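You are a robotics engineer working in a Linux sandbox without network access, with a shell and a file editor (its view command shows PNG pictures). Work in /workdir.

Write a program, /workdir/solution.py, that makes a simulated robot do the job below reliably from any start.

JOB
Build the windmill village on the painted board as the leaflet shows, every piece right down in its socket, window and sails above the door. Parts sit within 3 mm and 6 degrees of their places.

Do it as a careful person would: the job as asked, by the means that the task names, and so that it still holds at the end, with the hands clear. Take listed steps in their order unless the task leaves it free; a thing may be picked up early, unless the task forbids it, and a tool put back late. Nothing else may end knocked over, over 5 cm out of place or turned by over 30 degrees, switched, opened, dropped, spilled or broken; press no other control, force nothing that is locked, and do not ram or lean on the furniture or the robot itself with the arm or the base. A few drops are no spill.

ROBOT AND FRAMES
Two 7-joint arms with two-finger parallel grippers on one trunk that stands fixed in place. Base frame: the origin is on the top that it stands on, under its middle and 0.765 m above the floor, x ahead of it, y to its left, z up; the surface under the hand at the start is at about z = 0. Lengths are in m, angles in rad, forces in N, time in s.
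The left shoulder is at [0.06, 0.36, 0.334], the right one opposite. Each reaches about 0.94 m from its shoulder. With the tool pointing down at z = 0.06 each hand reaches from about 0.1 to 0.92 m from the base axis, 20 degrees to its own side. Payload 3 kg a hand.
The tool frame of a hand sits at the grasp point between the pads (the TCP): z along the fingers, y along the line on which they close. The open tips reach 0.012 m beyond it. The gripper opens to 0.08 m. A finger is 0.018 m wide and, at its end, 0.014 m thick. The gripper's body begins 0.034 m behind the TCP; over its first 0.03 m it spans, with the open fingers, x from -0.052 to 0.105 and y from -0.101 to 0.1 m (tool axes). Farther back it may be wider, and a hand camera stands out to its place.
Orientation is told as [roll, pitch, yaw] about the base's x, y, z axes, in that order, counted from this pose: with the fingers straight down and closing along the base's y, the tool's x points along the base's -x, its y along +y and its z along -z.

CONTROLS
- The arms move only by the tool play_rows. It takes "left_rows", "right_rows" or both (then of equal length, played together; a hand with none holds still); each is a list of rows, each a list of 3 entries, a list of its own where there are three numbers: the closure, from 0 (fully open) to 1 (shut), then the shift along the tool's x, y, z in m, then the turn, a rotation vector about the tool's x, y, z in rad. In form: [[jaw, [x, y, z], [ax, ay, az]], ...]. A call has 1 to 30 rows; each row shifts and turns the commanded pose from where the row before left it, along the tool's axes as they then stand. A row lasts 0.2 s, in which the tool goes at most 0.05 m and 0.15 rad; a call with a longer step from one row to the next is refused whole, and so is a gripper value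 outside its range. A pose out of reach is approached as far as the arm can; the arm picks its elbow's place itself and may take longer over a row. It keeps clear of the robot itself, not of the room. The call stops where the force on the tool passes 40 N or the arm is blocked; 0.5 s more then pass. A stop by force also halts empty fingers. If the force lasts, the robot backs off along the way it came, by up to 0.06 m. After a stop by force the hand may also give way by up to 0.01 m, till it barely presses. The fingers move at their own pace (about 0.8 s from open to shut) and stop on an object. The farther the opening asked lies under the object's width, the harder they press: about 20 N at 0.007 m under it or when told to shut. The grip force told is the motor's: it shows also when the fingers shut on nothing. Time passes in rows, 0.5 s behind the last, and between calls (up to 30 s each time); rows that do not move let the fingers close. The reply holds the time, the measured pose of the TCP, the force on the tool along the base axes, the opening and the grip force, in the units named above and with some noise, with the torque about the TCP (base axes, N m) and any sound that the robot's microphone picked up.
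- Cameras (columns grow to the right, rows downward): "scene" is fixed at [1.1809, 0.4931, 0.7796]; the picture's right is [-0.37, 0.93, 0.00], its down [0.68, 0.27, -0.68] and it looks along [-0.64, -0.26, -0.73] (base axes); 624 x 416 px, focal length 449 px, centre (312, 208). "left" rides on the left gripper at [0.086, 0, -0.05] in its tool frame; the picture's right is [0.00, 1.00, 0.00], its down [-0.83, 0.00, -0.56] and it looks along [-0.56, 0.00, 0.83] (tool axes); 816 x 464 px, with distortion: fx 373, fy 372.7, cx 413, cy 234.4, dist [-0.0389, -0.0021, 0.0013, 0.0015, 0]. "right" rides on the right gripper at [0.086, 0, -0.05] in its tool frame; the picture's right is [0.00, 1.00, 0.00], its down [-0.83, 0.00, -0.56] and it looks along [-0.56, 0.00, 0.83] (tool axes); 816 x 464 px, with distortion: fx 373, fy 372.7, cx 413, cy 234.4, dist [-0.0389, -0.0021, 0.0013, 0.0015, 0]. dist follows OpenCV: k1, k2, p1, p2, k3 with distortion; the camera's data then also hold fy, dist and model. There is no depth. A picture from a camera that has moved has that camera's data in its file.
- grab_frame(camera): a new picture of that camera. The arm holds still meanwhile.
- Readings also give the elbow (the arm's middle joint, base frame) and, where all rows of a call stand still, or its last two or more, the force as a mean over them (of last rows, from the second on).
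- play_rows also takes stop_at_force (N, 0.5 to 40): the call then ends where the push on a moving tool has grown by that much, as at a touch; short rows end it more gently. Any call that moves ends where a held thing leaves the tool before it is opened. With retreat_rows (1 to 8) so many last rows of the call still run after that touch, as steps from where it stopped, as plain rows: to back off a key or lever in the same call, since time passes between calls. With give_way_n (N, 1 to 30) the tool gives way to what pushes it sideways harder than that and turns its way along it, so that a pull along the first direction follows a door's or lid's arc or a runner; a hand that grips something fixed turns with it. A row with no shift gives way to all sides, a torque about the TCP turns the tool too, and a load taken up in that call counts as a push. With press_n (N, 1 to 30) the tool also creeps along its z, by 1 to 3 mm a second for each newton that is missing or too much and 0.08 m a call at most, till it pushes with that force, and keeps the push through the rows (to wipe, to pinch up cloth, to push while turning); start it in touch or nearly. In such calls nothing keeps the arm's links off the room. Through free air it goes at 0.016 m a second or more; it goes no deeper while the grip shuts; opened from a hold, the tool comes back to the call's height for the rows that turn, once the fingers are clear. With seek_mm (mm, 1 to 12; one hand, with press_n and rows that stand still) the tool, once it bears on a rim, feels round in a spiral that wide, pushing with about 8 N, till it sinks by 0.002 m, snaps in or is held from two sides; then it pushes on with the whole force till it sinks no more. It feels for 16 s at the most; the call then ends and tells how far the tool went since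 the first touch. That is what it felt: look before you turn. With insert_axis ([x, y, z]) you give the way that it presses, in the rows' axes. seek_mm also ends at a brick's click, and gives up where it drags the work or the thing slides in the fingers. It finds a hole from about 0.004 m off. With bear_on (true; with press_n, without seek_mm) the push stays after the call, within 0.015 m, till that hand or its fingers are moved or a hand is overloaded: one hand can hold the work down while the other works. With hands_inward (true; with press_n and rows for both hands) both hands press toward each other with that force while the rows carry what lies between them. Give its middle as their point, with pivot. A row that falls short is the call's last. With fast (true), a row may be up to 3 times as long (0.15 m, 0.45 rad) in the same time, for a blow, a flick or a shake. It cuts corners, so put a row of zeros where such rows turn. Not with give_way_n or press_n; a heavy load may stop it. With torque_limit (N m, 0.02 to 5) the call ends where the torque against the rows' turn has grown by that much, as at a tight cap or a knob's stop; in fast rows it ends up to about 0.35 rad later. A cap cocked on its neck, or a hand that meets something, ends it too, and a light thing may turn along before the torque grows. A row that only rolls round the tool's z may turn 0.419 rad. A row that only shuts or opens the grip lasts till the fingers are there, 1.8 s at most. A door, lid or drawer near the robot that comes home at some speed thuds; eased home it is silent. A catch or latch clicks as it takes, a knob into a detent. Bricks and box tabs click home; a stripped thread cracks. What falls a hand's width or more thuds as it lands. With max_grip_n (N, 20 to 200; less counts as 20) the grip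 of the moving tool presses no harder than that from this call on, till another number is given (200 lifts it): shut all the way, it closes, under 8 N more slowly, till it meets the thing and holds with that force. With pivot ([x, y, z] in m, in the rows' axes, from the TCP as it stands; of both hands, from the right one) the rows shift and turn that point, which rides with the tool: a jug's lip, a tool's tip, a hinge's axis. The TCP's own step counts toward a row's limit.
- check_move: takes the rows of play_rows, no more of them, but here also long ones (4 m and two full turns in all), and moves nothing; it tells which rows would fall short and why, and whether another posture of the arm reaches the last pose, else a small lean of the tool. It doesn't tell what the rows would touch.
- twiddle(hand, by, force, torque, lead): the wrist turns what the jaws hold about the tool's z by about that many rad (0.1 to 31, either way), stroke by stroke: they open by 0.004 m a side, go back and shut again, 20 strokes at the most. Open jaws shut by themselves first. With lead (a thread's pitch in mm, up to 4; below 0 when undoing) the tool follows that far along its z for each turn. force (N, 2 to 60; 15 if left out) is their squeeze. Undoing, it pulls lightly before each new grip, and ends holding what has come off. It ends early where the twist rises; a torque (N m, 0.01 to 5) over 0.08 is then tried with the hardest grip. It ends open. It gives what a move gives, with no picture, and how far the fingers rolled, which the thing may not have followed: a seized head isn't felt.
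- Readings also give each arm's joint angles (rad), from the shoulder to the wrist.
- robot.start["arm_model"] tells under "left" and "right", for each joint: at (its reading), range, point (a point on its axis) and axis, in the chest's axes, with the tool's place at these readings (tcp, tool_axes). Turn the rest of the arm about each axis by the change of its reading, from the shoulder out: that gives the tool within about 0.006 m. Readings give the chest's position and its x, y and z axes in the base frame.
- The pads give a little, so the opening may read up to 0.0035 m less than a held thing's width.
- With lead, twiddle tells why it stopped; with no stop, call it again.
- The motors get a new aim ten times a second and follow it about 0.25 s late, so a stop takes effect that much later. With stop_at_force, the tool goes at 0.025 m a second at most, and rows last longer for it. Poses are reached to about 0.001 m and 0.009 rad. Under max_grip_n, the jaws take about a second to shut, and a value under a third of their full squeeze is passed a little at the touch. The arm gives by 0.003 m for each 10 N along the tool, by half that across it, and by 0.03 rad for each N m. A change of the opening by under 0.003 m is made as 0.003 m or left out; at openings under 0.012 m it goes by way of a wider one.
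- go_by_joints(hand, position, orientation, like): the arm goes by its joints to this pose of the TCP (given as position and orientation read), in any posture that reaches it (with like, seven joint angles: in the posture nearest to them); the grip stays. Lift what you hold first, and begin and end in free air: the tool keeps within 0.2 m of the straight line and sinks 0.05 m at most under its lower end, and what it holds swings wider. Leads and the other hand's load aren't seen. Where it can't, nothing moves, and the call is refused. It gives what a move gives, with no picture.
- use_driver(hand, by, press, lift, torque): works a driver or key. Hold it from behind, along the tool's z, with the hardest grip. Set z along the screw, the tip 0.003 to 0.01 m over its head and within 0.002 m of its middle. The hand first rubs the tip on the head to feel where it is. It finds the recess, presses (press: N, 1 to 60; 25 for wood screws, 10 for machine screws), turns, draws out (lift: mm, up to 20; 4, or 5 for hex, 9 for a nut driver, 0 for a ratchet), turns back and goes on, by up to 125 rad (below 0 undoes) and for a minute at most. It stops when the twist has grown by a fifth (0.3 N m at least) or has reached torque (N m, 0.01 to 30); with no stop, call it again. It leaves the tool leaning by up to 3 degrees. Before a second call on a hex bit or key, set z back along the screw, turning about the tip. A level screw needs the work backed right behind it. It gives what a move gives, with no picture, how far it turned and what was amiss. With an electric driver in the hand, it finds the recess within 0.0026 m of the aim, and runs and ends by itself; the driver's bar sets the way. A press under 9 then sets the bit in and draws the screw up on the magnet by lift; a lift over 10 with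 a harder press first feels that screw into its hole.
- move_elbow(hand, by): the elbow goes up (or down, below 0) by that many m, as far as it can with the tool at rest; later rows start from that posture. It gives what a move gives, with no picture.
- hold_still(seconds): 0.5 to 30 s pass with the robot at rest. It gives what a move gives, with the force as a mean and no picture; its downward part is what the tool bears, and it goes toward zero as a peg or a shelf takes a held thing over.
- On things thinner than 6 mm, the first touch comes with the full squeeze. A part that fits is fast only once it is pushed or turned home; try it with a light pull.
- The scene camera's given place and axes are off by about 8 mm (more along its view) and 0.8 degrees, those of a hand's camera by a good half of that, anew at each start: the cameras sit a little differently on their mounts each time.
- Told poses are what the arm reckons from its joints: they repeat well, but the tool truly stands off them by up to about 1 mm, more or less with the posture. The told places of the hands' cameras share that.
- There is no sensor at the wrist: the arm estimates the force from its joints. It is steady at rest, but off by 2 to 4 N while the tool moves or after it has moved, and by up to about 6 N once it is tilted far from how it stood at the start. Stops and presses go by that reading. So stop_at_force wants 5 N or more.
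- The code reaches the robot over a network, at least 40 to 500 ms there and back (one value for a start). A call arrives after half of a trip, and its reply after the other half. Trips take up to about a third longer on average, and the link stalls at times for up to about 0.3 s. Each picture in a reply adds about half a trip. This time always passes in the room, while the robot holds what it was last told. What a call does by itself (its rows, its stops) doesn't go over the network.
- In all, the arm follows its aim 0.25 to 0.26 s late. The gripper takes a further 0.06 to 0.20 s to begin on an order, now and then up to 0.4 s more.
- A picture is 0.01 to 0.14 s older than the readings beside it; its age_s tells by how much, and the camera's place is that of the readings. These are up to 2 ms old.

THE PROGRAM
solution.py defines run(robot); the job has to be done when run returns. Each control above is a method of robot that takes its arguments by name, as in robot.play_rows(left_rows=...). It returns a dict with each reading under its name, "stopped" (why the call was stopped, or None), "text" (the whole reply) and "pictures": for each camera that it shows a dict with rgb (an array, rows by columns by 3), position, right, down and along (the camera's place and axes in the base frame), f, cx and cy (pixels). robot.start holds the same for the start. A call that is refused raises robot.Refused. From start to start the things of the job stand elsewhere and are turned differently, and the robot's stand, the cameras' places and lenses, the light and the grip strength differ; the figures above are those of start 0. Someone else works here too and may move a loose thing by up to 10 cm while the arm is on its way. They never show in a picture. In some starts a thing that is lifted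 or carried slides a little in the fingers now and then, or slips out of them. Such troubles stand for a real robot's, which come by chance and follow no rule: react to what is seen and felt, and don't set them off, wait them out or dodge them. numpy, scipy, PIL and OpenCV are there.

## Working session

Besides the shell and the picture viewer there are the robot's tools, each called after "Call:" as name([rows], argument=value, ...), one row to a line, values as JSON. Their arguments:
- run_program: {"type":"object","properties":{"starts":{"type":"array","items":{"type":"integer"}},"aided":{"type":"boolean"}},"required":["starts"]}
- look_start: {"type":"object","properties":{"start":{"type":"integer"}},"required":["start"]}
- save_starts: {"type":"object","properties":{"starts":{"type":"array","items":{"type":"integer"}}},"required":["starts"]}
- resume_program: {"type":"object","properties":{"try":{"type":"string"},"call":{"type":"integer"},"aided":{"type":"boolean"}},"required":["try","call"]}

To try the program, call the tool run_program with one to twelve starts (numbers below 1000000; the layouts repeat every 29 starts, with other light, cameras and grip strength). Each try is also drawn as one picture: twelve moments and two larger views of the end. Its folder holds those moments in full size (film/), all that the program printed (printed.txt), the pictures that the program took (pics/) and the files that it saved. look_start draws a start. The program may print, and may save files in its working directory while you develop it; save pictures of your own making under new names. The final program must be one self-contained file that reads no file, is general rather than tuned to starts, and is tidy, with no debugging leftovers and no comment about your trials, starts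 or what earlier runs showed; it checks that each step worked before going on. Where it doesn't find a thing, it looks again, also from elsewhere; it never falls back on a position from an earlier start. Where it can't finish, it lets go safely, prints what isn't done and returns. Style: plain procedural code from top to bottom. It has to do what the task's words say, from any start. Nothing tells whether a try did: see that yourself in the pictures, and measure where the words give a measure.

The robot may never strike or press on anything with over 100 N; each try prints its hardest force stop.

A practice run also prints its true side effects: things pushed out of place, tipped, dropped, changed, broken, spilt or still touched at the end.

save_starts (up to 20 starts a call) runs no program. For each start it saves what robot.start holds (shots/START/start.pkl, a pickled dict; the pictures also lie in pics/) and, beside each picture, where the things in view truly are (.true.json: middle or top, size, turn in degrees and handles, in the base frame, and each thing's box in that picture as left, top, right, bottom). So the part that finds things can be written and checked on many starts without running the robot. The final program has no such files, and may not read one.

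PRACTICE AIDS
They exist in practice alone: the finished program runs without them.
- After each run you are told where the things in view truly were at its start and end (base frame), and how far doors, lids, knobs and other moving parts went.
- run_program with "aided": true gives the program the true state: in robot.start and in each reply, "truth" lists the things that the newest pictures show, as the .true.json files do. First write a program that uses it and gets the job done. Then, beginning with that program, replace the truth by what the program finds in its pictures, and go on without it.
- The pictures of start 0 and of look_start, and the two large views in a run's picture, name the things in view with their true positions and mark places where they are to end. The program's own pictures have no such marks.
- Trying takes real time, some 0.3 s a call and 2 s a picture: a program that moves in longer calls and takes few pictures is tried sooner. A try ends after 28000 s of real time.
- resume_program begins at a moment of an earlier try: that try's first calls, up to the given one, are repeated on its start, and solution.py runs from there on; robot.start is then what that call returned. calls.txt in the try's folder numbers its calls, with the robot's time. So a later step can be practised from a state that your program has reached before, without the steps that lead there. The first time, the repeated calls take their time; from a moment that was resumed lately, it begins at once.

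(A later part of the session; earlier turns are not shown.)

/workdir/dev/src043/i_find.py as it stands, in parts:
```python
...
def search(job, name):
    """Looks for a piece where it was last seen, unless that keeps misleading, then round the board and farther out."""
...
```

Call:
run_program(starts=[145,131,132,137,139,140,141,142,143,144,151,181])

```text
start 145: the program ran to its end; ended at 1488 s after 1163 calls; force stops 0; side effects: none; picture: runs/045_start145/film.png
truly, at the start (base frame, m): painted village board middle [0.549, 0.183, 0.01], turned 180.0 degrees; mill tower foot middle [0.751, 0.413, 0.038], turned -145.0 degrees; mill tower top middle [0.858, 0.391, 0.033], turned 109.0 degrees; well roof middle [0.849, 0.201, 0.028], turned -55.0 degrees; mill roof middle [0.757, 0.299, 0.034], turned -5.0 degrees; sail cross middle [0.262, 0.318, 0.03], turned -16.0 degrees; tall cypress middle [0.35, 0.208, 0.071], turned 179.0 degrees; stone well middle [0.632, 0.34, 0.016], turned 175.0 degrees; stone bridge middle [0.205, 0.47, 0.02], turned 46.0 degrees; little olive tree middle [0.365, 0.124, 0.034], turned 153.0 degrees; clay donkey middle [0.34, 0.437, 0.037], turned 164.0 degrees; short cypress middle [0.861, 0.3, 0.02], turned -61.0 degrees; windmill leaflet middle [0.522, -0.073, 0.133], turned 168.0 degrees; flower bunch middle [0.926, -0.019, 0.254], turned 90.0 degrees; village piece tray middle [0.282, 0.319, 0.014], turned 179.0 degrees; flower jug middle [0.946, -0.001, 0.101], turned 40.0 degrees
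truly, at the end (base frame, m): painted village board middle [0.549, 0.183, 0.01], turned 180.0 degrees; mill tower foot middle [0.595, 0.148, 0.04], turned -180.0 degrees; mill tower top middle [0.595, 0.143, 0.087], turned -180.0 degrees; well roof middle [0.632, 0.231, 0.046], turned 0.0 degrees; mill roof middle [0.595, 0.145, 0.13], turned 180.0 degrees; sail cross middle [0.595, 0.176, 0.133], turned -96.0 degrees; tall cypress middle [0.527, 0.115, 0.073], turned 45.0 degrees; stone well middle [0.633, 0.231, 0.026], turned -95.0 degrees; stone bridge middle [0.491, 0.228, 0.026], turned -180.0 degrees; little olive tree middle [0.454, 0.133, 0.044], turned 83.0 degrees; clay donkey middle [0.556, 0.233, 0.039], turned -180.0 degrees; short cypress middle [0.652, 0.117, 0.053], turned -60.0 degrees
The village is built.

start 131: the program ran to its end; ended at 1756 s after 1075 calls; force stops 0; side effects: none; picture: runs/045_start131/film.png
truly, at the start (base frame, m): painted village board middle [0.549, 0.183, 0.01], turned -180.0 degrees; mill tower foot middle [0.609, 0.417, 0.03], turned -44.0 degrees; mill tower top middle [0.631, 0.323, 0.025], turned 90.0 degrees; well roof middle [0.784, 0.25, 0.029], turned 101.0 degrees; mill roof middle [0.797, 0.429, 0.034], turned -124.0 degrees; sail cross middle [0.317, 0.326, 0.03], turned 179.0 degrees; tall cypress middle [0.35, 0.208, 0.071], turned 179.0 degrees; stone well middle [0.872, 0.279, 0.024], turned 34.0 degrees; stone bridge middle [0.187, 0.431, 0.024], turned 83.0 degrees; little olive tree middle [0.379, 0.151, 0.034], turned -161.0 degrees; clay donkey middle [0.198, 0.296, 0.037], turned 2.0 degrees; short cypress middle [0.688, 0.39, 0.019], turned 88.0 degrees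; windmill leaflet middle [0.545, -0.061, 0.133], turned 176.0 degrees; flower bunch middle [0.926, -0.019, 0.254], turned 90.0 degrees; village piece tray middle [0.282, 0.319, 0.014], turned 179.0 degrees
truly, at the end (base frame, m): painted village board middle [0.549, 0.183, 0.01], turned -180.0 degrees; mill tower foot middle [0.595, 0.148, 0.04], turned 180.0 degrees; mill tower top middle [0.595, 0.143, 0.087], turned 180.0 degrees; well roof middle [0.632, 0.232, 0.046], turned 0.0 degrees; mill roof middle [0.595, 0.146, 0.13], turned 180.0 degrees; sail cross middle [0.594, 0.178, 0.133], turned 81.0 degrees; tall cypress middle [0.527, 0.115, 0.073], turned 94.0 degrees; stone well middle [0.632, 0.231, 0.026], turned -23.0 degrees; stone bridge middle [0.491, 0.228, 0.026], turned -179.0 degrees; little olive tree middle [0.454, 0.133, 0.044], turned -117.0 degrees; clay donkey middle [0.556, 0.234, 0.039], turned -180.0 degrees; short cypress middle [0.652, 0.117, 0.053], turned -140.0 degrees
The village is built.

start 132: the program ran to its end; ended at 1368 s after 1012 calls; force stops 0; side effects: none; picture: runs/045_start132/film.png
truly, at the start (base frame, m): painted village board middle [0.549, 0.183, 0.01], turned 180.0 degrees; mill tower foot middle [0.627, 0.388, 0.03], turned 148.0 degrees; mill tower top middle [0.73, 0.428, 0.033], turned -102.0 degrees; well roof middle [0.732, 0.348, 0.023], turned 66.0 degrees; mill roof middle [0.871, 0.4, 0.034], turned -21.0 degrees; sail cross middle [0.316, 0.332, 0.03], turned 180.0 degrees; tall cypress middle [0.35, 0.214, 0.071], turned 180.0 degrees; stone well middle [0.767, 0.27, 0.024], turned -136.0 degrees; stone bridge middle [0.199, 0.375, 0.024], turned -51.0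 degrees; little olive tree middle [0.19, 0.205, 0.042], turned 161.0 degrees; clay donkey middle [0.338, 0.443, 0.037], turned 165.0 degrees; short cypress middle [0.855, 0.267, 0.02], turned -86.0 degrees; windmill leaflet middle [0.555, -0.059, 0.133], turned 179.0 degrees; village piece tray middle [0.281, 0.325, 0.014], turned 180.0 degrees; flower bunch middle [0.926, -0.019, 0.254], turned 90.0 degrees
truly, at the end (base frame, m): painted village board middle [0.549, 0.183, 0.01], turned 180.0 degrees; mill tower foot middle [0.594, 0.148, 0.04], turned -180.0 degrees; mill tower top middle [0.594, 0.144, 0.087], turned -179.0 degrees; well roof middle [0.632, 0.231, 0.046], turned 0.0 degrees; mill roof middle [0.594, 0.146, 0.13], turned 179.0 degrees; sail cross middle [0.595, 0.178, 0.133], turned 97.0 degrees; tall cypress middle [0.527, 0.115, 0.073], turned 108.0 degrees; stone well middle [0.632, 0.231, 0.026], turned -117.0 degrees; stone bridge middle [0.491, 0.228, 0.026], turned 0.0 degrees; little olive tree middle [0.454, 0.133, 0.044], turned 85.0 degrees; clay donkey middle [0.556, 0.233, 0.039], turned 180.0 degrees; short cypress middle [0.652, 0.117, 0.053], turned -40.0 degrees
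The village is built.

start 137: the program ran to its end; ended at 1595 s after 1196 calls; force stops 0; side effects: none; picture: runs/045_start137/film.png
truly, at the start (base frame, m): painted village board middle [0.549, 0.183, 0.01], turned -180.0 degrees; mill tower foot middle [0.629, 0.424, 0.03], turned -52.0 degrees; mill tower top middle [0.865, 0.401, 0.033], turned 130.0 degrees; well roof middle [0.768, 0.435, 0.022], turned 111.0 degrees; mill roof middle [0.765, 0.339, 0.034], turned 153.0 degrees; sail cross middle [0.317, 0.326, 0.03], turned 179.0 degrees; tall cypress middle [0.35, 0.208, 0.071], turned 179.0 degrees; stone well middle [0.626, 0.323, 0.016], turned -71.0 degrees; stone bridge middle [0.203, 0.399, 0.024], turned -1.0 degrees; little olive tree middle [0.311, 0.109, 0.034], turned -171.0 degrees; clay donkey middle [0.289, 0.439, 0.037], turned -3.0 degrees; short cypress middle [0.867, 0.309, 0.02], turned -122.0 degrees; windmill leaflet middle [0.551, -0.055, 0.133], turned -178.0 degrees; flower bunch middle [0.926, -0.019, 0.254], turned 90.0 degrees; village piece tray middle [0.282, 0.319, 0.014], turned 179.0 degrees; flower jug middle [0.946, -0.001, 0.101], turned 40.0 degrees
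truly, at the end (base frame, m): painted village board middle [0.549, 0.183, 0.01], turned -180.0 degrees; mill tower foot middle [0.594, 0.148, 0.04], turned -180.0 degrees; mill tower top middle [0.594, 0.142, 0.087], turned -179.0 degrees; well roof middle [0.632, 0.232, 0.046], turned 0.0 degrees; mill roof middle [0.594, 0.145, 0.13], turned 180.0 degrees; sail cross middle [0.594, 0.176, 0.133], turned 92.0 degrees; tall cypress middle [0.527, 0.115, 0.073], turned 88.0 degrees; stone well middle [0.632, 0.232, 0.026], turned -11.0 degrees; stone bridge middle [0.491, 0.228, 0.026], turned -180.0 degrees; little olive tree middle [0.454, 0.133, 0.044], turned -149.0 degrees; clay donkey middle [0.556, 0.234, 0.039], turned -180.0 degrees; short cypress middle [0.652, 0.118, 0.053], turned -42.0 degrees
The village is built.

start 139: the program ran to its end; ended at 1670 s after 1215 calls; force stops 0; side effects: none; picture: runs/045_start139/film.png
truly, at the start (base frame, m): painted village board middle [0.549, 0.183, 0.01], turned -180.0 degrees; mill tower foot middle [0.762, 0.417, 0.038], turned -172.0 degrees; mill tower top middle [0.844, 0.347, 0.033], turned -73.0 degrees; well roof middle [0.664, 0.447, 0.036], turned 150.0 degrees; mill roof middle [0.754, 0.305, 0.034], turned -121.0 degrees; sail cross middle [0.301, 0.33, 0.03], turned -180.0 degrees; tall cypress middle [0.336, 0.212, 0.071], turned -180.0 degrees; stone well middle [0.871, 0.27, 0.024], turned -2.0 degrees; stone bridge middle [0.218, 0.458, 0.02], turned 91.0 degrees; little olive tree middle [0.312, 0.121, 0.034], turned 21.0 degrees; clay donkey middle [0.19, 0.318, 0.037], turned -28.0 degrees; short cypress middle [0.85, 0.217, 0.051], turned 179.0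 degrees; windmill leaflet middle [0.556, -0.033, 0.133], turned -178.0 degrees; flower bunch middle [0.926, -0.019, 0.254], turned 90.0 degrees; flower jug middle [0.946, -0.001, 0.101], turned 40.0 degrees; village piece tray middle [0.266, 0.322, 0.014], turned -180.0 degrees
truly, at the end (base frame, m): painted village board middle [0.549, 0.183, 0.01], turned -180.0 degrees; mill tower foot middle [0.594, 0.148, 0.04], turned -179.0 degrees; mill tower top middle [0.595, 0.142, 0.087], turned -179.0 degrees; well roof middle [0.632, 0.231, 0.046], turned -180.0 degrees; mill roof middle [0.595, 0.145, 0.13], turned -180.0 degrees; sail cross middle [0.595, 0.176, 0.133], turned 102.0 degrees; tall cypress middle [0.527, 0.115, 0.073], turned 77.0 degrees; stone well middle [0.632, 0.231, 0.026], turned -83.0 degrees; stone bridge middle [0.491, 0.229, 0.026], turned -180.0 degrees; little olive tree middle [0.454, 0.133, 0.044], turned 103.0 degrees; clay donkey middle [0.556, 0.233, 0.039], turned 180.0 degrees; short cypress middle [0.652, 0.117, 0.053], turned 14.0 degrees
The village is built.

start 140: the program ran to its end; ended at 1438 s after 1066 calls; force stops 0; side effects: none; picture: runs/045_start140/film.png
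truly, at the start (base frame, m): painted village board middle [0.549, 0.183, 0.01], turned -180.0 degrees; mill tower foot middle [0.63, 0.409, 0.03], turned -79.0 degrees; mill tower top middle [0.865, 0.283, 0.033], turned 26.0 degrees; well roof middle [0.797, 0.189, 0.028], turned 9.0 degrees; mill roof middle [0.822, 0.38, 0.034], turned -95.0 degrees; sail cross middle [0.305, 0.337, 0.03], turned 175.0 degrees; tall cypress middle [0.33, 0.216, 0.071], turned 175.0 degrees; stone well middle [0.615, 0.327, 0.016], turned 34.0 degrees; stone bridge middle [0.196, 0.382, 0.024], turned -83.0 degrees; little olive tree middle [0.272, 0.128, 0.034], turned -122.0 degrees; clay donkey middle [0.335, 0.446, 0.037], turned 160.0 degrees; short cypress middle [0.75, 0.277, 0.02], turned -32.0 degrees; windmill leaflet middle [0.522, -0.038, 0.133], turned -179.0 degrees; flower bunch middle [0.926, -0.019, 0.254], turned 90.0 degrees; flower jug middle [0.946, -0.001, 0.101], turned 40.0 degrees; village piece tray middle [0.27, 0.332, 0.014], turned 175.0 degrees
truly, at the end (base frame, m): painted village board middle [0.549, 0.183, 0.01], turned -180.0 degrees; mill tower foot middle [0.594, 0.148, 0.04], turned 180.0 degrees; mill tower top middle [0.595, 0.143, 0.087], turned 179.0 degrees; well roof middle [0.632, 0.232, 0.046], turned 0.0 degrees; mill roof middle [0.595, 0.145, 0.13], turned 180.0 degrees; sail cross middle [0.595, 0.176, 0.133], turned 88.0 degrees; tall cypress middle [0.527, 0.115, 0.073], turned 106.0 degrees; stone well middle [0.631, 0.231, 0.026], turned 49.0 degrees; stone bridge middle [0.491, 0.228, 0.026], turned 0.0 degrees; little olive tree middle [0.454, 0.133, 0.044], turned -121.0 degrees; clay donkey middle [0.556, 0.233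, 0.039], turned 180.0 degrees; short cypress middle [0.652, 0.117, 0.053], turned -43.0 degrees
The village is built.

start 141: the program ran to its end; ended at 1759 s after 1525 calls; force stops 0; side effects: none; picture: runs/045_start141/film.png
truly, at the start (base frame, m): painted village board middle [0.549, 0.199, 0.01], turned 178.0 degrees; mill tower foot middle [0.758, 0.41, 0.038], turned -147.0 degrees; mill tower top middle [0.629, 0.38, 0.025], turned 158.0 degrees; well roof middle [0.761, 0.223, 0.046], turned 178.0 degrees; mill roof middle [0.793, 0.282, 0.034], turned -94.0 degrees; sail cross middle [0.317, 0.326, 0.03], turned 179.0 degrees; tall cypress middle [0.35, 0.208, 0.071], turned 179.0 degrees; stone well middle [0.842, 0.374, 0.024], turned 138.0 degrees; stone bridge middle [0.193, 0.297, 0.024], turned -116.0 degrees; little olive tree middle [0.221, 0.159, 0.034], turned 56.0 degrees; clay donkey middle [0.331, 0.439, 0.037], turned -20.0 degrees; short cypress middle [0.849, 0.431, 0.02], turned -51.0 degrees; windmill leaflet middle [0.536, -0.084, 0.133], turned 166.0 degrees; flower bunch middle [0.926, -0.019, 0.254], turned 90.0 degrees; flower jug middle [0.946, -0.001, 0.101], turned 40.0 degrees; village piece tray middle [0.282, 0.319, 0.014], turned 179.0 degrees
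truly, at the end (base frame, m): painted village board middle [0.549, 0.199, 0.01], turned 178.0 degrees; mill tower foot middle [0.593, 0.162, 0.04], turned 178.0 degrees; mill tower top middle [0.594, 0.157, 0.087], turned 178.0 degrees; well roof middle [0.633, 0.244, 0.046], turned 178.0 degrees; mill roof middle [0.594, 0.159, 0.13], turned 178.0 degrees; sail cross middle [0.595, 0.19, 0.133], turned 91.0 degrees; tall cypress middle [0.525, 0.131, 0.073], turned 71.0 degrees; stone well middle [0.633, 0.245, 0.026], turned -2.0 degrees; stone bridge middle [0.492, 0.245, 0.026], turned -2.0 degrees; little olive tree middle [0.453, 0.151, 0.044], turned -25.0 degrees; clay donkey middle [0.559, 0.248, 0.039], turned 179.0 degrees; short cypress middle [0.65, 0.13, 0.053], turned 15.0 degrees
The village is built.

start 142: the program ran to its end; ended at 1421 s after 1104 calls; force stops 0; side effects: none; picture: runs/045_start142/film.png
truly, at the start (base frame, m): painted village board middle [0.549, 0.183, 0.01], turned -180.0 degrees; mill tower foot middle [0.668, 0.451, 0.03], turned -11.0 degrees; mill tower top middle [0.864, 0.401, 0.033], turned 129.0 degrees; well roof middle [0.653, 0.353, 0.036], turned 146.0 degrees; mill roof middle [0.776, 0.302, 0.034], turned -146.0 degrees; sail cross middle [0.246, 0.296, 0.03], turned 98.0 degrees; tall cypress middle [0.35, 0.208, 0.071], turned 179.0 degrees; stone well middle [0.857, 0.307, 0.024], turned 179.0 degrees; stone bridge middle [0.211, 0.433, 0.024], turned 99.0 degrees; little olive tree middle [0.243, 0.126, 0.034], turned -59.0 degrees; clay donkey middle [0.34, 0.437, 0.037], turned 164.0 degrees; short cypress middle [0.87, 0.258, 0.02], turned -112.0 degrees; windmill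 leaflet middle [0.548, -0.078, 0.133], turned 178.0 degrees; village piece tray middle [0.282, 0.319, 0.014], turned 179.0 degrees; flower bunch middle [0.926, -0.019, 0.254], turned 90.0 degrees
truly, at the end (base frame, m): painted village board middle [0.549, 0.183, 0.01], turned -180.0 degrees; mill tower foot middle [0.595, 0.148, 0.04], turned -180.0 degrees; mill tower top middle [0.595, 0.144, 0.087], turned 180.0 degrees; well roof middle [0.631, 0.231, 0.046], turned -180.0 degrees; mill roof middle [0.595, 0.146, 0.13], turned 180.0 degrees; sail cross middle [0.595, 0.177, 0.133], turned 0.0 degrees; tall cypress middle [0.527, 0.115, 0.073], turned 23.0 degrees; stone well middle [0.632, 0.232, 0.026], turned 75.0 degrees; stone bridge middle [0.491, 0.229, 0.026], turned -180.0 degrees; little olive tree middle [0.454, 0.133, 0.044], turned -53.0 degrees; clay donkey middle [0.556, 0.233, 0.039], turned -180.0 degrees; short cypress middle [0.652, 0.118, 0.053], turned -48.0 degrees
The village is built.

start 143: the program did not end by itself; ended at 348 s after 240 calls; force stops 0; side effects: none; picture: runs/045_start143/film.png
truly, at the start (base frame, m): painted village board middle [0.549, 0.183, 0.01], turned 180.0 degrees; mill tower foot middle [0.756, 0.404, 0.038], turned -146.0 degrees; mill tower top middle [0.864, 0.401, 0.033], turned 129.0 degrees; well roof middle [0.663, 0.438, 0.036], turned 44.0 degrees; mill roof middle [0.751, 0.277, 0.034], turned 91.0 degrees; sail cross middle [0.317, 0.326, 0.03], turned 179.0 degrees; tall cypress middle [0.35, 0.208, 0.071], turned 179.0 degrees; stone well middle [0.857, 0.306, 0.024], turned 179.0 degrees; stone bridge middle [0.199, 0.417, 0.024], turned -65.0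 degrees; little olive tree middle [0.262, 0.116, 0.034], turned 53.0 degrees; clay donkey middle [0.34, 0.437, 0.037], turned 164.0 degrees; short cypress middle [0.843, 0.183, 0.02], turned -72.0 degrees; windmill leaflet middle [0.537, -0.059, 0.133], turned 176.0 degrees; flower bunch middle [0.926, -0.019, 0.254], turned 90.0 degrees; village piece tray middle [0.282, 0.319, 0.014], turned 179.0 degrees; flower jug middle [0.946, -0.001, 0.101], turned 40.0 degrees
truly, at the end (base frame, m): painted village board middle [0.549, 0.183, 0.01], turned 180.0 degrees; mill tower foot middle [0.756, 0.404, 0.038], turned -146.0 degrees; mill tower top middle [0.864, 0.401, 0.033], turned 129.0 degrees; well roof middle [0.663, 0.438, 0.036], turned 44.0 degrees; mill roof middle [0.751, 0.277, 0.034], turned 91.0 degrees; sail cross middle [0.317, 0.326, 0.03], turned 179.0 degrees; tall cypress middle [0.35, 0.208, 0.071], turned 179.0 degrees; stone well middle [0.857, 0.306, 0.024], turned 179.0 degrees; stone bridge middle [0.199, 0.417, 0.024], turned -65.0 degrees; little olive tree middle [0.262, 0.116, 0.034], turned 53.0 degrees; clay donkey middle [0.34, 0.437, 0.037], turned 164.0 degrees; short cypress middle [0.843, 0.183, 0.02], turned -72.0 degrees; village piece tray middle [0.282, 0.319, 0.014], turned 179.0 degrees; windmill leaflet middle [0.537, -0.059, 0.133], turned 176.0 degrees

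start 144: the program did not end by itself; ended at 302 s after 239 calls; force stops 0; side effects: none; picture: runs/045_start144/film.png
truly, at the start (base frame, m): painted village board middle [0.549, 0.183, 0.01], turned -180.0 degrees; mill tower foot middle [0.615, 0.407, 0.03], turned -6.0 degrees; mill tower top middle [0.86, 0.415, 0.033], turned 130.0 degrees; well roof middle [0.773, 0.406, 0.023], turned 173.0 degrees; mill roof middle [0.737, 0.3, 0.034], turned -173.0 degrees; sail cross middle [0.317, 0.326, 0.03], turned 179.0 degrees; tall cypress middle [0.35, 0.208, 0.071], turned 179.0 degrees; stone well middle [0.844, 0.32, 0.024], turned -150.0 degrees; stone bridge middle [0.204, 0.281, 0.024], turned 25.0 degrees; little olive tree middle [0.209, 0.196, 0.042], turned -31.0 degrees; clay donkey middle [0.34, 0.437, 0.037], turned 164.0 degrees; short cypress middle [0.812, 0.216, 0.02], turned 139.0 degrees; windmill leaflet middle [0.525, -0.057, 0.133], turned 176.0 degrees; village piece tray middle [0.282, 0.319, 0.014], turned 179.0 degrees; flower bunch middle [0.926, -0.019, 0.254], turned 90.0 degrees; flower jug middle [0.946, -0.001, 0.101], turned 40.0 degrees
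truly, at the end (base frame, m): painted village board middle [0.549, 0.183, 0.01], turned -180.0 degrees; mill tower foot middle [0.615, 0.407, 0.03], turned -6.0 degrees; mill tower top middle [0.86, 0.415, 0.033], turned 130.0 degrees; well roof middle [0.773, 0.406, 0.023], turned 173.0 degrees; mill roof middle [0.737, 0.3, 0.034], turned -173.0 degrees; sail cross middle [0.317, 0.326, 0.03], turned 179.0 degrees; tall cypress middle [0.35, 0.208, 0.071], turned 179.0 degrees; stone well middle [0.844, 0.32, 0.024], turned -150.0 degrees; stone bridge middle [0.204, 0.281, 0.024], turned 25.0 degrees; little olive tree middle [0.209, 0.196, 0.042], turned -31.0 degrees; clay donkey middle [0.34, 0.437, 0.037], turned 164.0 degrees; short cypress middle [0.812, 0.216, 0.02], turned 139.0 degrees; village piece tray middle [0.282, 0.319, 0.014], turned 179.0 degrees; windmill leaflet middle [0.525, -0.057, 0.133], turned 176.0 degrees

start 151: the program did not end by itself; ended at 281 s after 239 calls; force stops 0; side effects: none; picture: runs/045_start151/film.png
truly, at the start (base frame, m): painted village board middle [0.554, 0.202, 0.01], turned -179.0 degrees; mill tower foot middle [0.765, 0.411, 0.038], turned -146.0 degrees; mill tower top middle [0.873, 0.408, 0.033], turned 129.0 degrees; well roof middle [0.616, 0.373, 0.036], turned -167.0 degrees; mill roof middle [0.843, 0.298, 0.034], turned -179.0 degrees; sail cross middle [0.283, 0.324, 0.03], turned -177.0 degrees; tall cypress middle [0.333, 0.212, 0.071], turned 176.0 degrees; stone well middle [0.652, 0.433, 0.016], turned -32.0 degrees; stone bridge middle [0.181, 0.392, 0.024], turned 79.0 degrees; little olive tree middle [0.301, 0.117, 0.034], turned 122.0 degrees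; clay donkey middle [0.361, 0.441, 0.037], turned 123.0 degrees; short cypress middle [0.86, 0.223, 0.051], turned 179.0 degrees; windmill leaflet middle [0.54, -0.073, 0.133], turned 180.0 degrees; village piece tray middle [0.272, 0.327, 0.014], turned 176.0 degrees; flower bunch middle [0.926, -0.019, 0.254], turned 90.0 degrees
truly, at the end (base frame, m): painted village board middle [0.554, 0.202, 0.01], turned -179.0 degrees; mill tower foot middle [0.765, 0.411, 0.038], turned -146.0 degrees; mill tower top middle [0.873, 0.408, 0.033], turned 129.0 degrees; well roof middle [0.616, 0.373, 0.036], turned -167.0 degrees; mill roof middle [0.843, 0.298, 0.034], turned -179.0 degrees; sail cross middle [0.283, 0.324, 0.03], turned -177.0 degrees; tall cypress middle [0.333, 0.212, 0.071], turned 176.0 degrees; stone well middle [0.652, 0.433, 0.016], turned -32.0 degrees; stone bridge middle [0.181, 0.392, 0.024], turned 79.0 degrees; little olive tree middle [0.301, 0.117, 0.034], turned 122.0 degrees; clay donkey middle [0.361, 0.441, 0.037], turned 123.0 degrees; short cypress middle [0.86, 0.223, 0.051], turned 179.0 degrees; village piece tray middle [0.272, 0.327, 0.014], turned 176.0 degrees; windmill leaflet middle [0.54, -0.073, 0.133], turned 180.0 degrees

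start 181: the program ran to its end; ended at 1666 s after 1152 calls; force stops 0; side effects: none; picture: runs/045_start181/film.png
truly, at the start (base frame, m): painted village board middle [0.592, -0.151, 0.01], turned 92.0 degrees; mill tower foot middle [0.706, -0.347, 0.038], turned 2.0 degrees; mill tower top middle [0.811, -0.417, 0.033], turned 106.0 degrees; well roof middle [0.668, -0.416, 0.039], turned 90.0 degrees; mill roof middle [0.862, -0.218, 0.026], turned -156.0 degrees; sail cross middle [0.718, 0.257, 0.022], turned 90.0 degrees; tall cypress middle [0.61, 0.05, 0.071], turned 90.0 degrees; stone well middle [0.707, -0.431, 0.024], turned -137.0 degrees; stone bridge middle [0.866, 0.166, 0.02], turned 151.0 degrees; little olive tree middle [0.533, 0.118, 0.034], turned 52.0 degrees; clay donkey middle [0.657, 0.143, 0.037], turned 140.0 degrees; short cypress middle [0.773, -0.265, 0.012], turned 67.0 degrees; flower bunch middle [0.381, -0.526, 0.254], turned 0.0 degrees; windmill leaflet middle [0.351, -0.137, 0.133], turned 87.0 degrees; flower jug middle [0.399, -0.546, 0.101], turned -50.0 degrees; village piece tray middle [0.72, 0.12, 0.014], turned 90.0 degrees
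truly, at the end (base frame, m): painted village board middle [0.592, -0.151, 0.01], turned 92.0 degrees; mill tower foot middle [0.559, -0.196, 0.04], turned 91.0 degrees; mill tower top middle [0.554, -0.196, 0.087], turned 91.0 degrees; well roof middle [0.642, -0.233, 0.046], turned 92.0 degrees; mill roof middle [0.556, -0.196, 0.13], turned 93.0 degrees; sail cross middle [0.588, -0.195, 0.133], turned 91.0 degrees; tall cypress middle [0.524, -0.131, 0.073], turned 165.0 degrees; stone well middle [0.643, -0.232, 0.026], turned -122.0 degrees; stone bridge middle [0.635, -0.091, 0.026], turned -88.0 degrees; little olive tree middle [0.539, -0.058, 0.044], turned -52.0 degrees; clay donkey middle [0.642, -0.157, 0.039], turned 92.0 degrees; short cypress middle [0.529, -0.255, 0.053], turned -150.0 degrees; flower bunch middle [0.381, -0.526, 0.254], turned 0.0 degrees; windmill leaflet middle [0.351, -0.137, 0.133], turned 87.0 degrees
The village is built.
```

```bash
cd /workdir; for s in 143 144 151; do echo "## $s"; tail -3 runs/045_start$s/log.txt | cut -c1-200; tail -5 runs/045_start$s/printed.txt; tail -2 runs/045_start$s/calls.txt; ls -la --time-style=full-iso runs/045_start$s | grep -v "^d" | awk '{print $5,$7,$9}'; done; free -m; dmesg 2>/dev/null | tail -8 | cut -c1-220; head -12 runs/045_start181/log.txt | cut -c1-100
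```

```text
## 143
 182 c79 tall 16079 16077
 182 c79 == tower foot
 223 c105 calibrate left True -4.4 -1.2 1.5 -0.4 0.0 0.0 board 549.1 183.1 19.0 0.0 0.0 179.9
239 347.8 s hold_still
240 348.0 s grab_frame
  
5505 00:00:00.000000000 calls.txt
2036891 00:00:00.000000000 film.png
9516225 05:01:01.973554869 job79.pkl
143 05:01:43.093556835 log.txt
0 04:57:58.525175252 printed.txt
129377 04:57:58.112219086 solution.py
7583 05:06:03.845569300 swings.txt
193076 05:01:01.854328663 tall.npy
## 144
 192 c78 tall 17072 17059
 192 c78 == tower foot
 236 c104 calibrate left True -1.2 -1.6 -0.4 -0.2 -0.3 -0.2 board 549.0 183.2 19.1 0.0 0.0 179.9
238 301.6 s hold_still
239 301.7 s grab_frame
  
5469 00:00:00.000000000 calls.txt
2034444 00:00:00.000000000 film.png
10554516 05:01:26.517556042 job78.pkl
146 05:02:09.765558110 log.txt
0 04:58:11.189546704 printed.txt
129377 04:58:10.831190929 solution.py
7565 05:06:26.309570374 swings.txt
204992 05:01:26.390898615 tall.npy
## 151
 189 c79 tall 15676 15676
 189 c79 == tower foot
 224 c104 calibrate left True 1.1 0.1 5.7 -0.3 0.1 0.6 board 554.2 201.7 18.6 -0.0 -0.0 -178.8
238 281.1 s hold_still
239 281.1 s grab_frame
  
5466 00:00:00.000000000 calls.txt
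1989360 00:00:00.000000000 film.png
9280066 05:01:10.414272068 job79.pkl
144 05:01:45.489556949 log.txt
0 04:57:59.958721378 printed.txt
129377 04:57:59.613821404 solution.py
7570 05:05:51.069439136 swings.txt
188240 05:01:10.391511294 tall.npy
               total        used        free      shared  buff/cache   available
Mem:            3984         338        2953          13         934        3645
Swap:              0           0           0
 189 c80 tall 15451 15381
 189 c80 == tower foot
 226 c106 calibrate right True -1.1 3.3 -3.7 0.2 -0.1 0.1 board 592.6 -151.2 19.5 0.0 0.0 91.6
 468 c223 calibrate left True -1.5 -2.8 -7.1 -0.0 0.2 -0.2 board 592.6 -151.2 19.5 0.0 0.0 91.6
 736 c268 recognise 9 scans; missing []
 789 c281  look r tower foot True 0.81 3 mid [ 706.9 -347.6   38.9] tilt 0  
 875 c326 recognise 3 scans; missing []
 898 c332  look r tower foot True 0.82 2 mid [ 706.9 -347.8   38.9] tilt 0  
 899 c332   plan r tower foot w 55 at [ 0.  0. 47.] tilts 0 0
 949 c356    touch [ 0.6 -0.5  0. ]
 953 c358    release at 0.5 -0.6 -0.0 -0.3 0.0 -0.1
 966 c367  look r tower foot True 0.82 2 mid [ 559.6 -197.2   40.8] tilt 0  err 0.5 -0.1 0.3
```

```bash
cd /workdir && python3 dev/lg.py 045 | cut -c1-170
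```

```text
# 045_start131 2230 c1053 e
   c434 short cypress: seat ASTRAY@455 STOP@456 TRAVEL FAILED@456 INSERT FAILED@456 scan3 rest t PICK FAILED@516 rest t seat t
   c765 well roof: rest seat t
   c859 stone bridge: seat REFUSED@882
# 045_start132 1873 c964 en
   c453 short cypress: rest seat t
   c544 olive tree: seat*2 app(1,0) REFUSED@571*2 t
   c607 sail cross: seat ASTRAY@616
   c780 stone bridge: seat REFUSED@807
# 045_start137 2107 c1176 e
   c457 short cypress: seat boardF*2
   c528 olive tree: seat ASTRAY@537 t
   c632 stone well: NOLOOK@642 scan3 seat t
   c790 stone bridge: rest t seat
   c949 olive tree(2): ASTRAY@957
   c978 well roof(2): seat*2
# 045_start139 2171 c1189 e
   c521 olive tree: ASTRAY@528 seat ASTRAY@532 t
   c690 well roof: rest NOLOOK@730 scan3 rest seat t
   c860 stone bridge: seat REFUSED@885*2
# 045_start140 1971 c1044 e
   c452 short cypress: rest seat t
   c670 stone well: seat t*2
   c734 well roof: rest t seat t seat
   c843 stone bridge: seat REFUSED@870*2
# 045_start141 2407 c1497 e
   c469 short cypress: rest seat STOP@526 INSERT FAILED@529 scan3 seat STOP@598 INSERT FAILED@600 scan3 seat t*12 INSERT FAILED@901 t rest spare t seat t
   c1033 olive tree: seat t*3
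   c1307 stone bridge: seat app(0,1) REFUSED@1332*2
# 045_start142 1953 c1078 e
   c79 tower foot: scan9 seat PICK FAILED@250 NOLOOK@261 scan3 seat t
   c460 tall cypress: seat t seat
   c547 short cypress: rest seat t seat
   c890 stone bridge: seat REFUSED@913
# 045_start143  223 c105 ca
# 045_start144  236 c104 ca
# 045_start145 2013 c1141 e
   c78 tower foot: scan9 NOLOOK@250 scan3 seat t
   c500 short cypress: seat t boardF
   c714 well roof: rest seat t
   c791 stone bridge: rest REFUSED@811 t seat
   c971 well roof(2): seat*2
# 045_start151  224 c104 ca
# 045_start181 2174 c1137 e
   c80 tower foot: scan9 scan3 seat t
   c518 short cypress: rest seat t
   c788 well roof: rest seat t
   c886 stone bridge: rest seat
   c967 donkey: rest seat
```

```bash
cd /workdir && cat dev/ov.py | head -20; dev/L 045_start141 800 1033 110; python3 dev/ov.py 045_start141 held_shortcypress 515 700 16
```

```text
import sys,glob,cv2,os
sys.path.insert(0,'/workdir/dev')
from off import sheet
run,pat=sys.argv[1],sys.argv[2]; lo,hi=(int(v) for v in sys.argv[3:5]) if len(sys.argv)>4 else (0,99999)
fs=[f for f in sorted(glob.glob(f'/workdir/runs/{run}/ov/*{pat}*.jpg')) if lo<=int(os.path.basename(f)[:4])<=hi]
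n=int(sys.argv[5]) if len(sys.argv)>5 else 20
if len(fs)>n: fs=[fs[round(i*(len(fs)-1)/(n-1))] for i in range(n)]
sheet([cv2.imread(f) for f in fs],5)
 c801 touch [ 2.1 -0.1 10.5]
 c823 touch [1.2 2.1 9.9]
 c833 touch [-1.3 2.5 10.2]
 c849 touch [-3.7 0.2 10.1]
 c877 touch [-2.1 -2.1 10.2]
 c897 touch [ 0.4 -2.4 10.1]
 c901 INSERT FAILED
 c906 held True skin d 0.9 -0.8 2.3 -1.0 -16.1 -2.3 w 22.0
 c908 touch [572.2 408.5 20.6]
 c916 look l short cypress True 0.85 2 mid [552.3 397.2 13.3] tilt 96
 c916 plan l rest [534. 434.7] t98 w 26 at [ 5.7 -1.5 39.2] tilts 6 0
 c945 look l short cypress True 0.88 2 mid [555.8 399.4 13. ] tilt 95
 c945 plan l olive tree w 25 at [ 6.5 -1.7 55.2] tilts 43 53
 c974 touch [450. 155.4 65.3]
 c990 look l short cypress True 0.84 2 mid [449.8 145.4 54. ] tilt 10
 c990 plan l short cypress w 23 at [ 0. 0. 60.] tilts 8 15
 c1016 touch [-0.5 -0.1 0.3]
 c1023 release at -0.3 0.0 1.7 -0.3 0.3 -59.6
 c1033 look l short cypress True 0.82 2 mid [650.2 129. 53.9] tilt 0 err 0.0 0.2 0.7
 c1033 == olive tree
```

View /workdir/v/a.png

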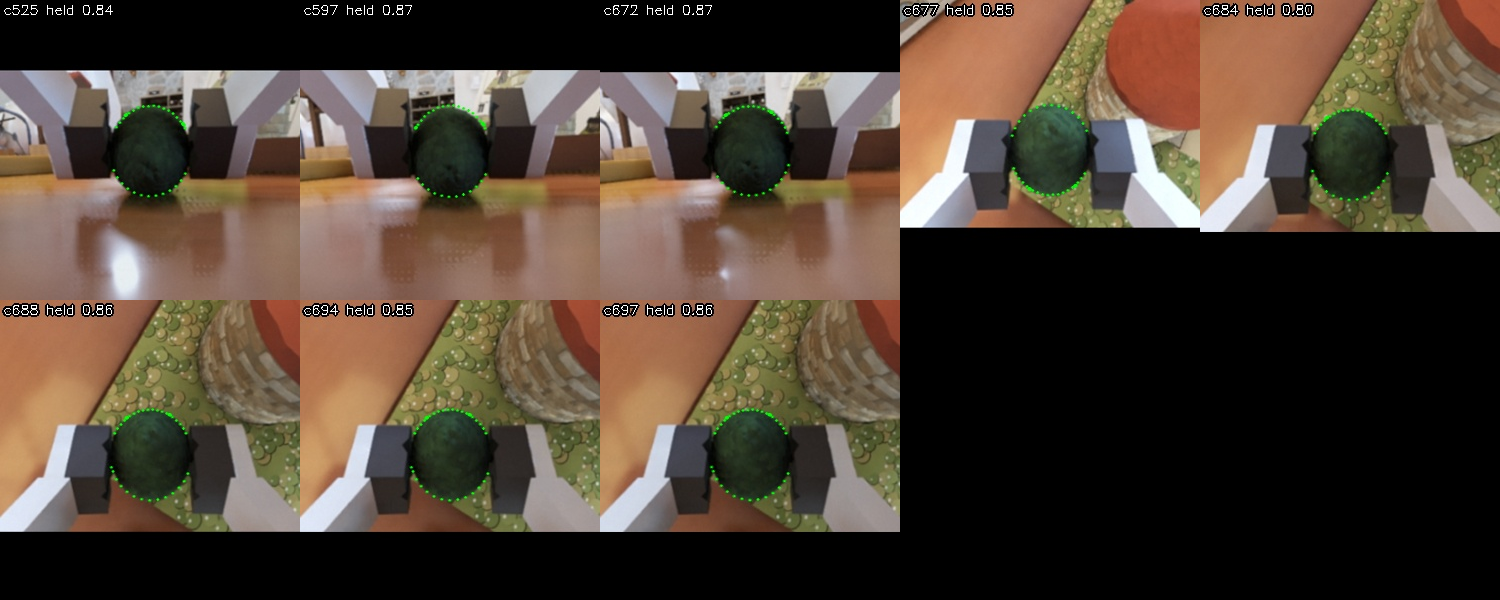

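```bash
cd /workdir && cat > dev/gs.py <<'E'
import glob,re,collections,sys,numpy as np
d=collections.defaultdict(list)
for f in sorted(glob.glob('/workdir/runs/0*/log.txt')):
    n=int(f.split('/')[-2][:3])
    if n<int(sys.argv[1]) or n in(40,41,42,44): continue
    cur=None;tilt=0
    for l in open(f,errors='ignore'):
        if ' == ' in l: name=l.split('== ')[1].strip()
        m=re.search(r'look . .* tilt (\d+)',l)
        if m: tilt=int(m[1]);cur=None
        m=re.search(r'plan . (.*) w (\d+) at \[(.*?)\] tilts (\d+) (\d+)',l)
        if m and 'STANDUP' not in l:
            at=np.array(m[3].split(),float);t=int(m[4])
            reach=round(np.hypot(*at[:2])/np.cos(np.radians(max(0,t-5)))) if 'cypress' in name and tilt>60 else ''
            cur=[''];d[(name,'lying' if tilt>45 else 'up',int(m[2]),reach,'rest' if 'rest' in m[1] else 'seat')].append(cur)
        if cur is not None:
            if 'PICK FAILED' in l and 'fit 0.[0-4]' not in l: cur[0]+='p' if 'None' in l else 'G'
            if 'left the tool' in l: cur[0]+='S' if 'play_rows' in l else 'D'
            if 'INSERT FAILED' in l and not cur[0]: cur[0]+='I'
for k,v in sorted(d.items(),key=str):
    s=''.join(c[0] for c in v)
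    if s or 'cypress' in k[0]: print(*k,len(v),s)
E
python3 dev/gs.py 25
```

```text
donkey up 49  seat 16 S
mill roof up 57  seat 36 D
olive tree up 49  seat 33 p
sail cross lying 16  seat 4 I
short cypress lying 20 8 rest 3 pp
short cypress lying 20 8 seat 3 GGG
short cypress lying 20 9 seat 2 G
short cypress lying 23 6 seat 1 D
short cypress lying 23 8 rest 3 
short cypress lying 23 8 seat 8 SSI
short cypress lying 23 9 seat 5 
short cypress lying 25 6 rest 2 
short cypress lying 25 8 rest 4 
short cypress lying 25 8 seat 3 
short cypress lying 25 9 seat 13 S
short cypress lying 26 3 rest 1 
short cypress lying 26 6 rest 11 
short cypress lying 26 8 rest 13 ppp
short cypress lying 26 8 seat 1 
short cypress lying 26 9 rest 4 
short cypress lying 26 9 seat 3 
short cypress up 23  seat 10 
short cypress up 26  rest 1 
stone bridge up 24  rest 23 p
stone bridge up 24  seat 1 D
stone bridge up 60  seat 40 pppppIII
tall cypress lying 21 8 rest 1 
tall cypress lying 26 6 rest 7 
tall cypress lying 26 8 rest 1 
tall cypress lying 26 8 seat 2 
tall cypress up 21  rest 2 
tall cypress up 21  seat 37 S
tall cypress up 25  rest 1 
tower foot up 55  seat 35 p
tower top up 53  seat 38 Dp
well roof lying 58  seat 26 ppS
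```

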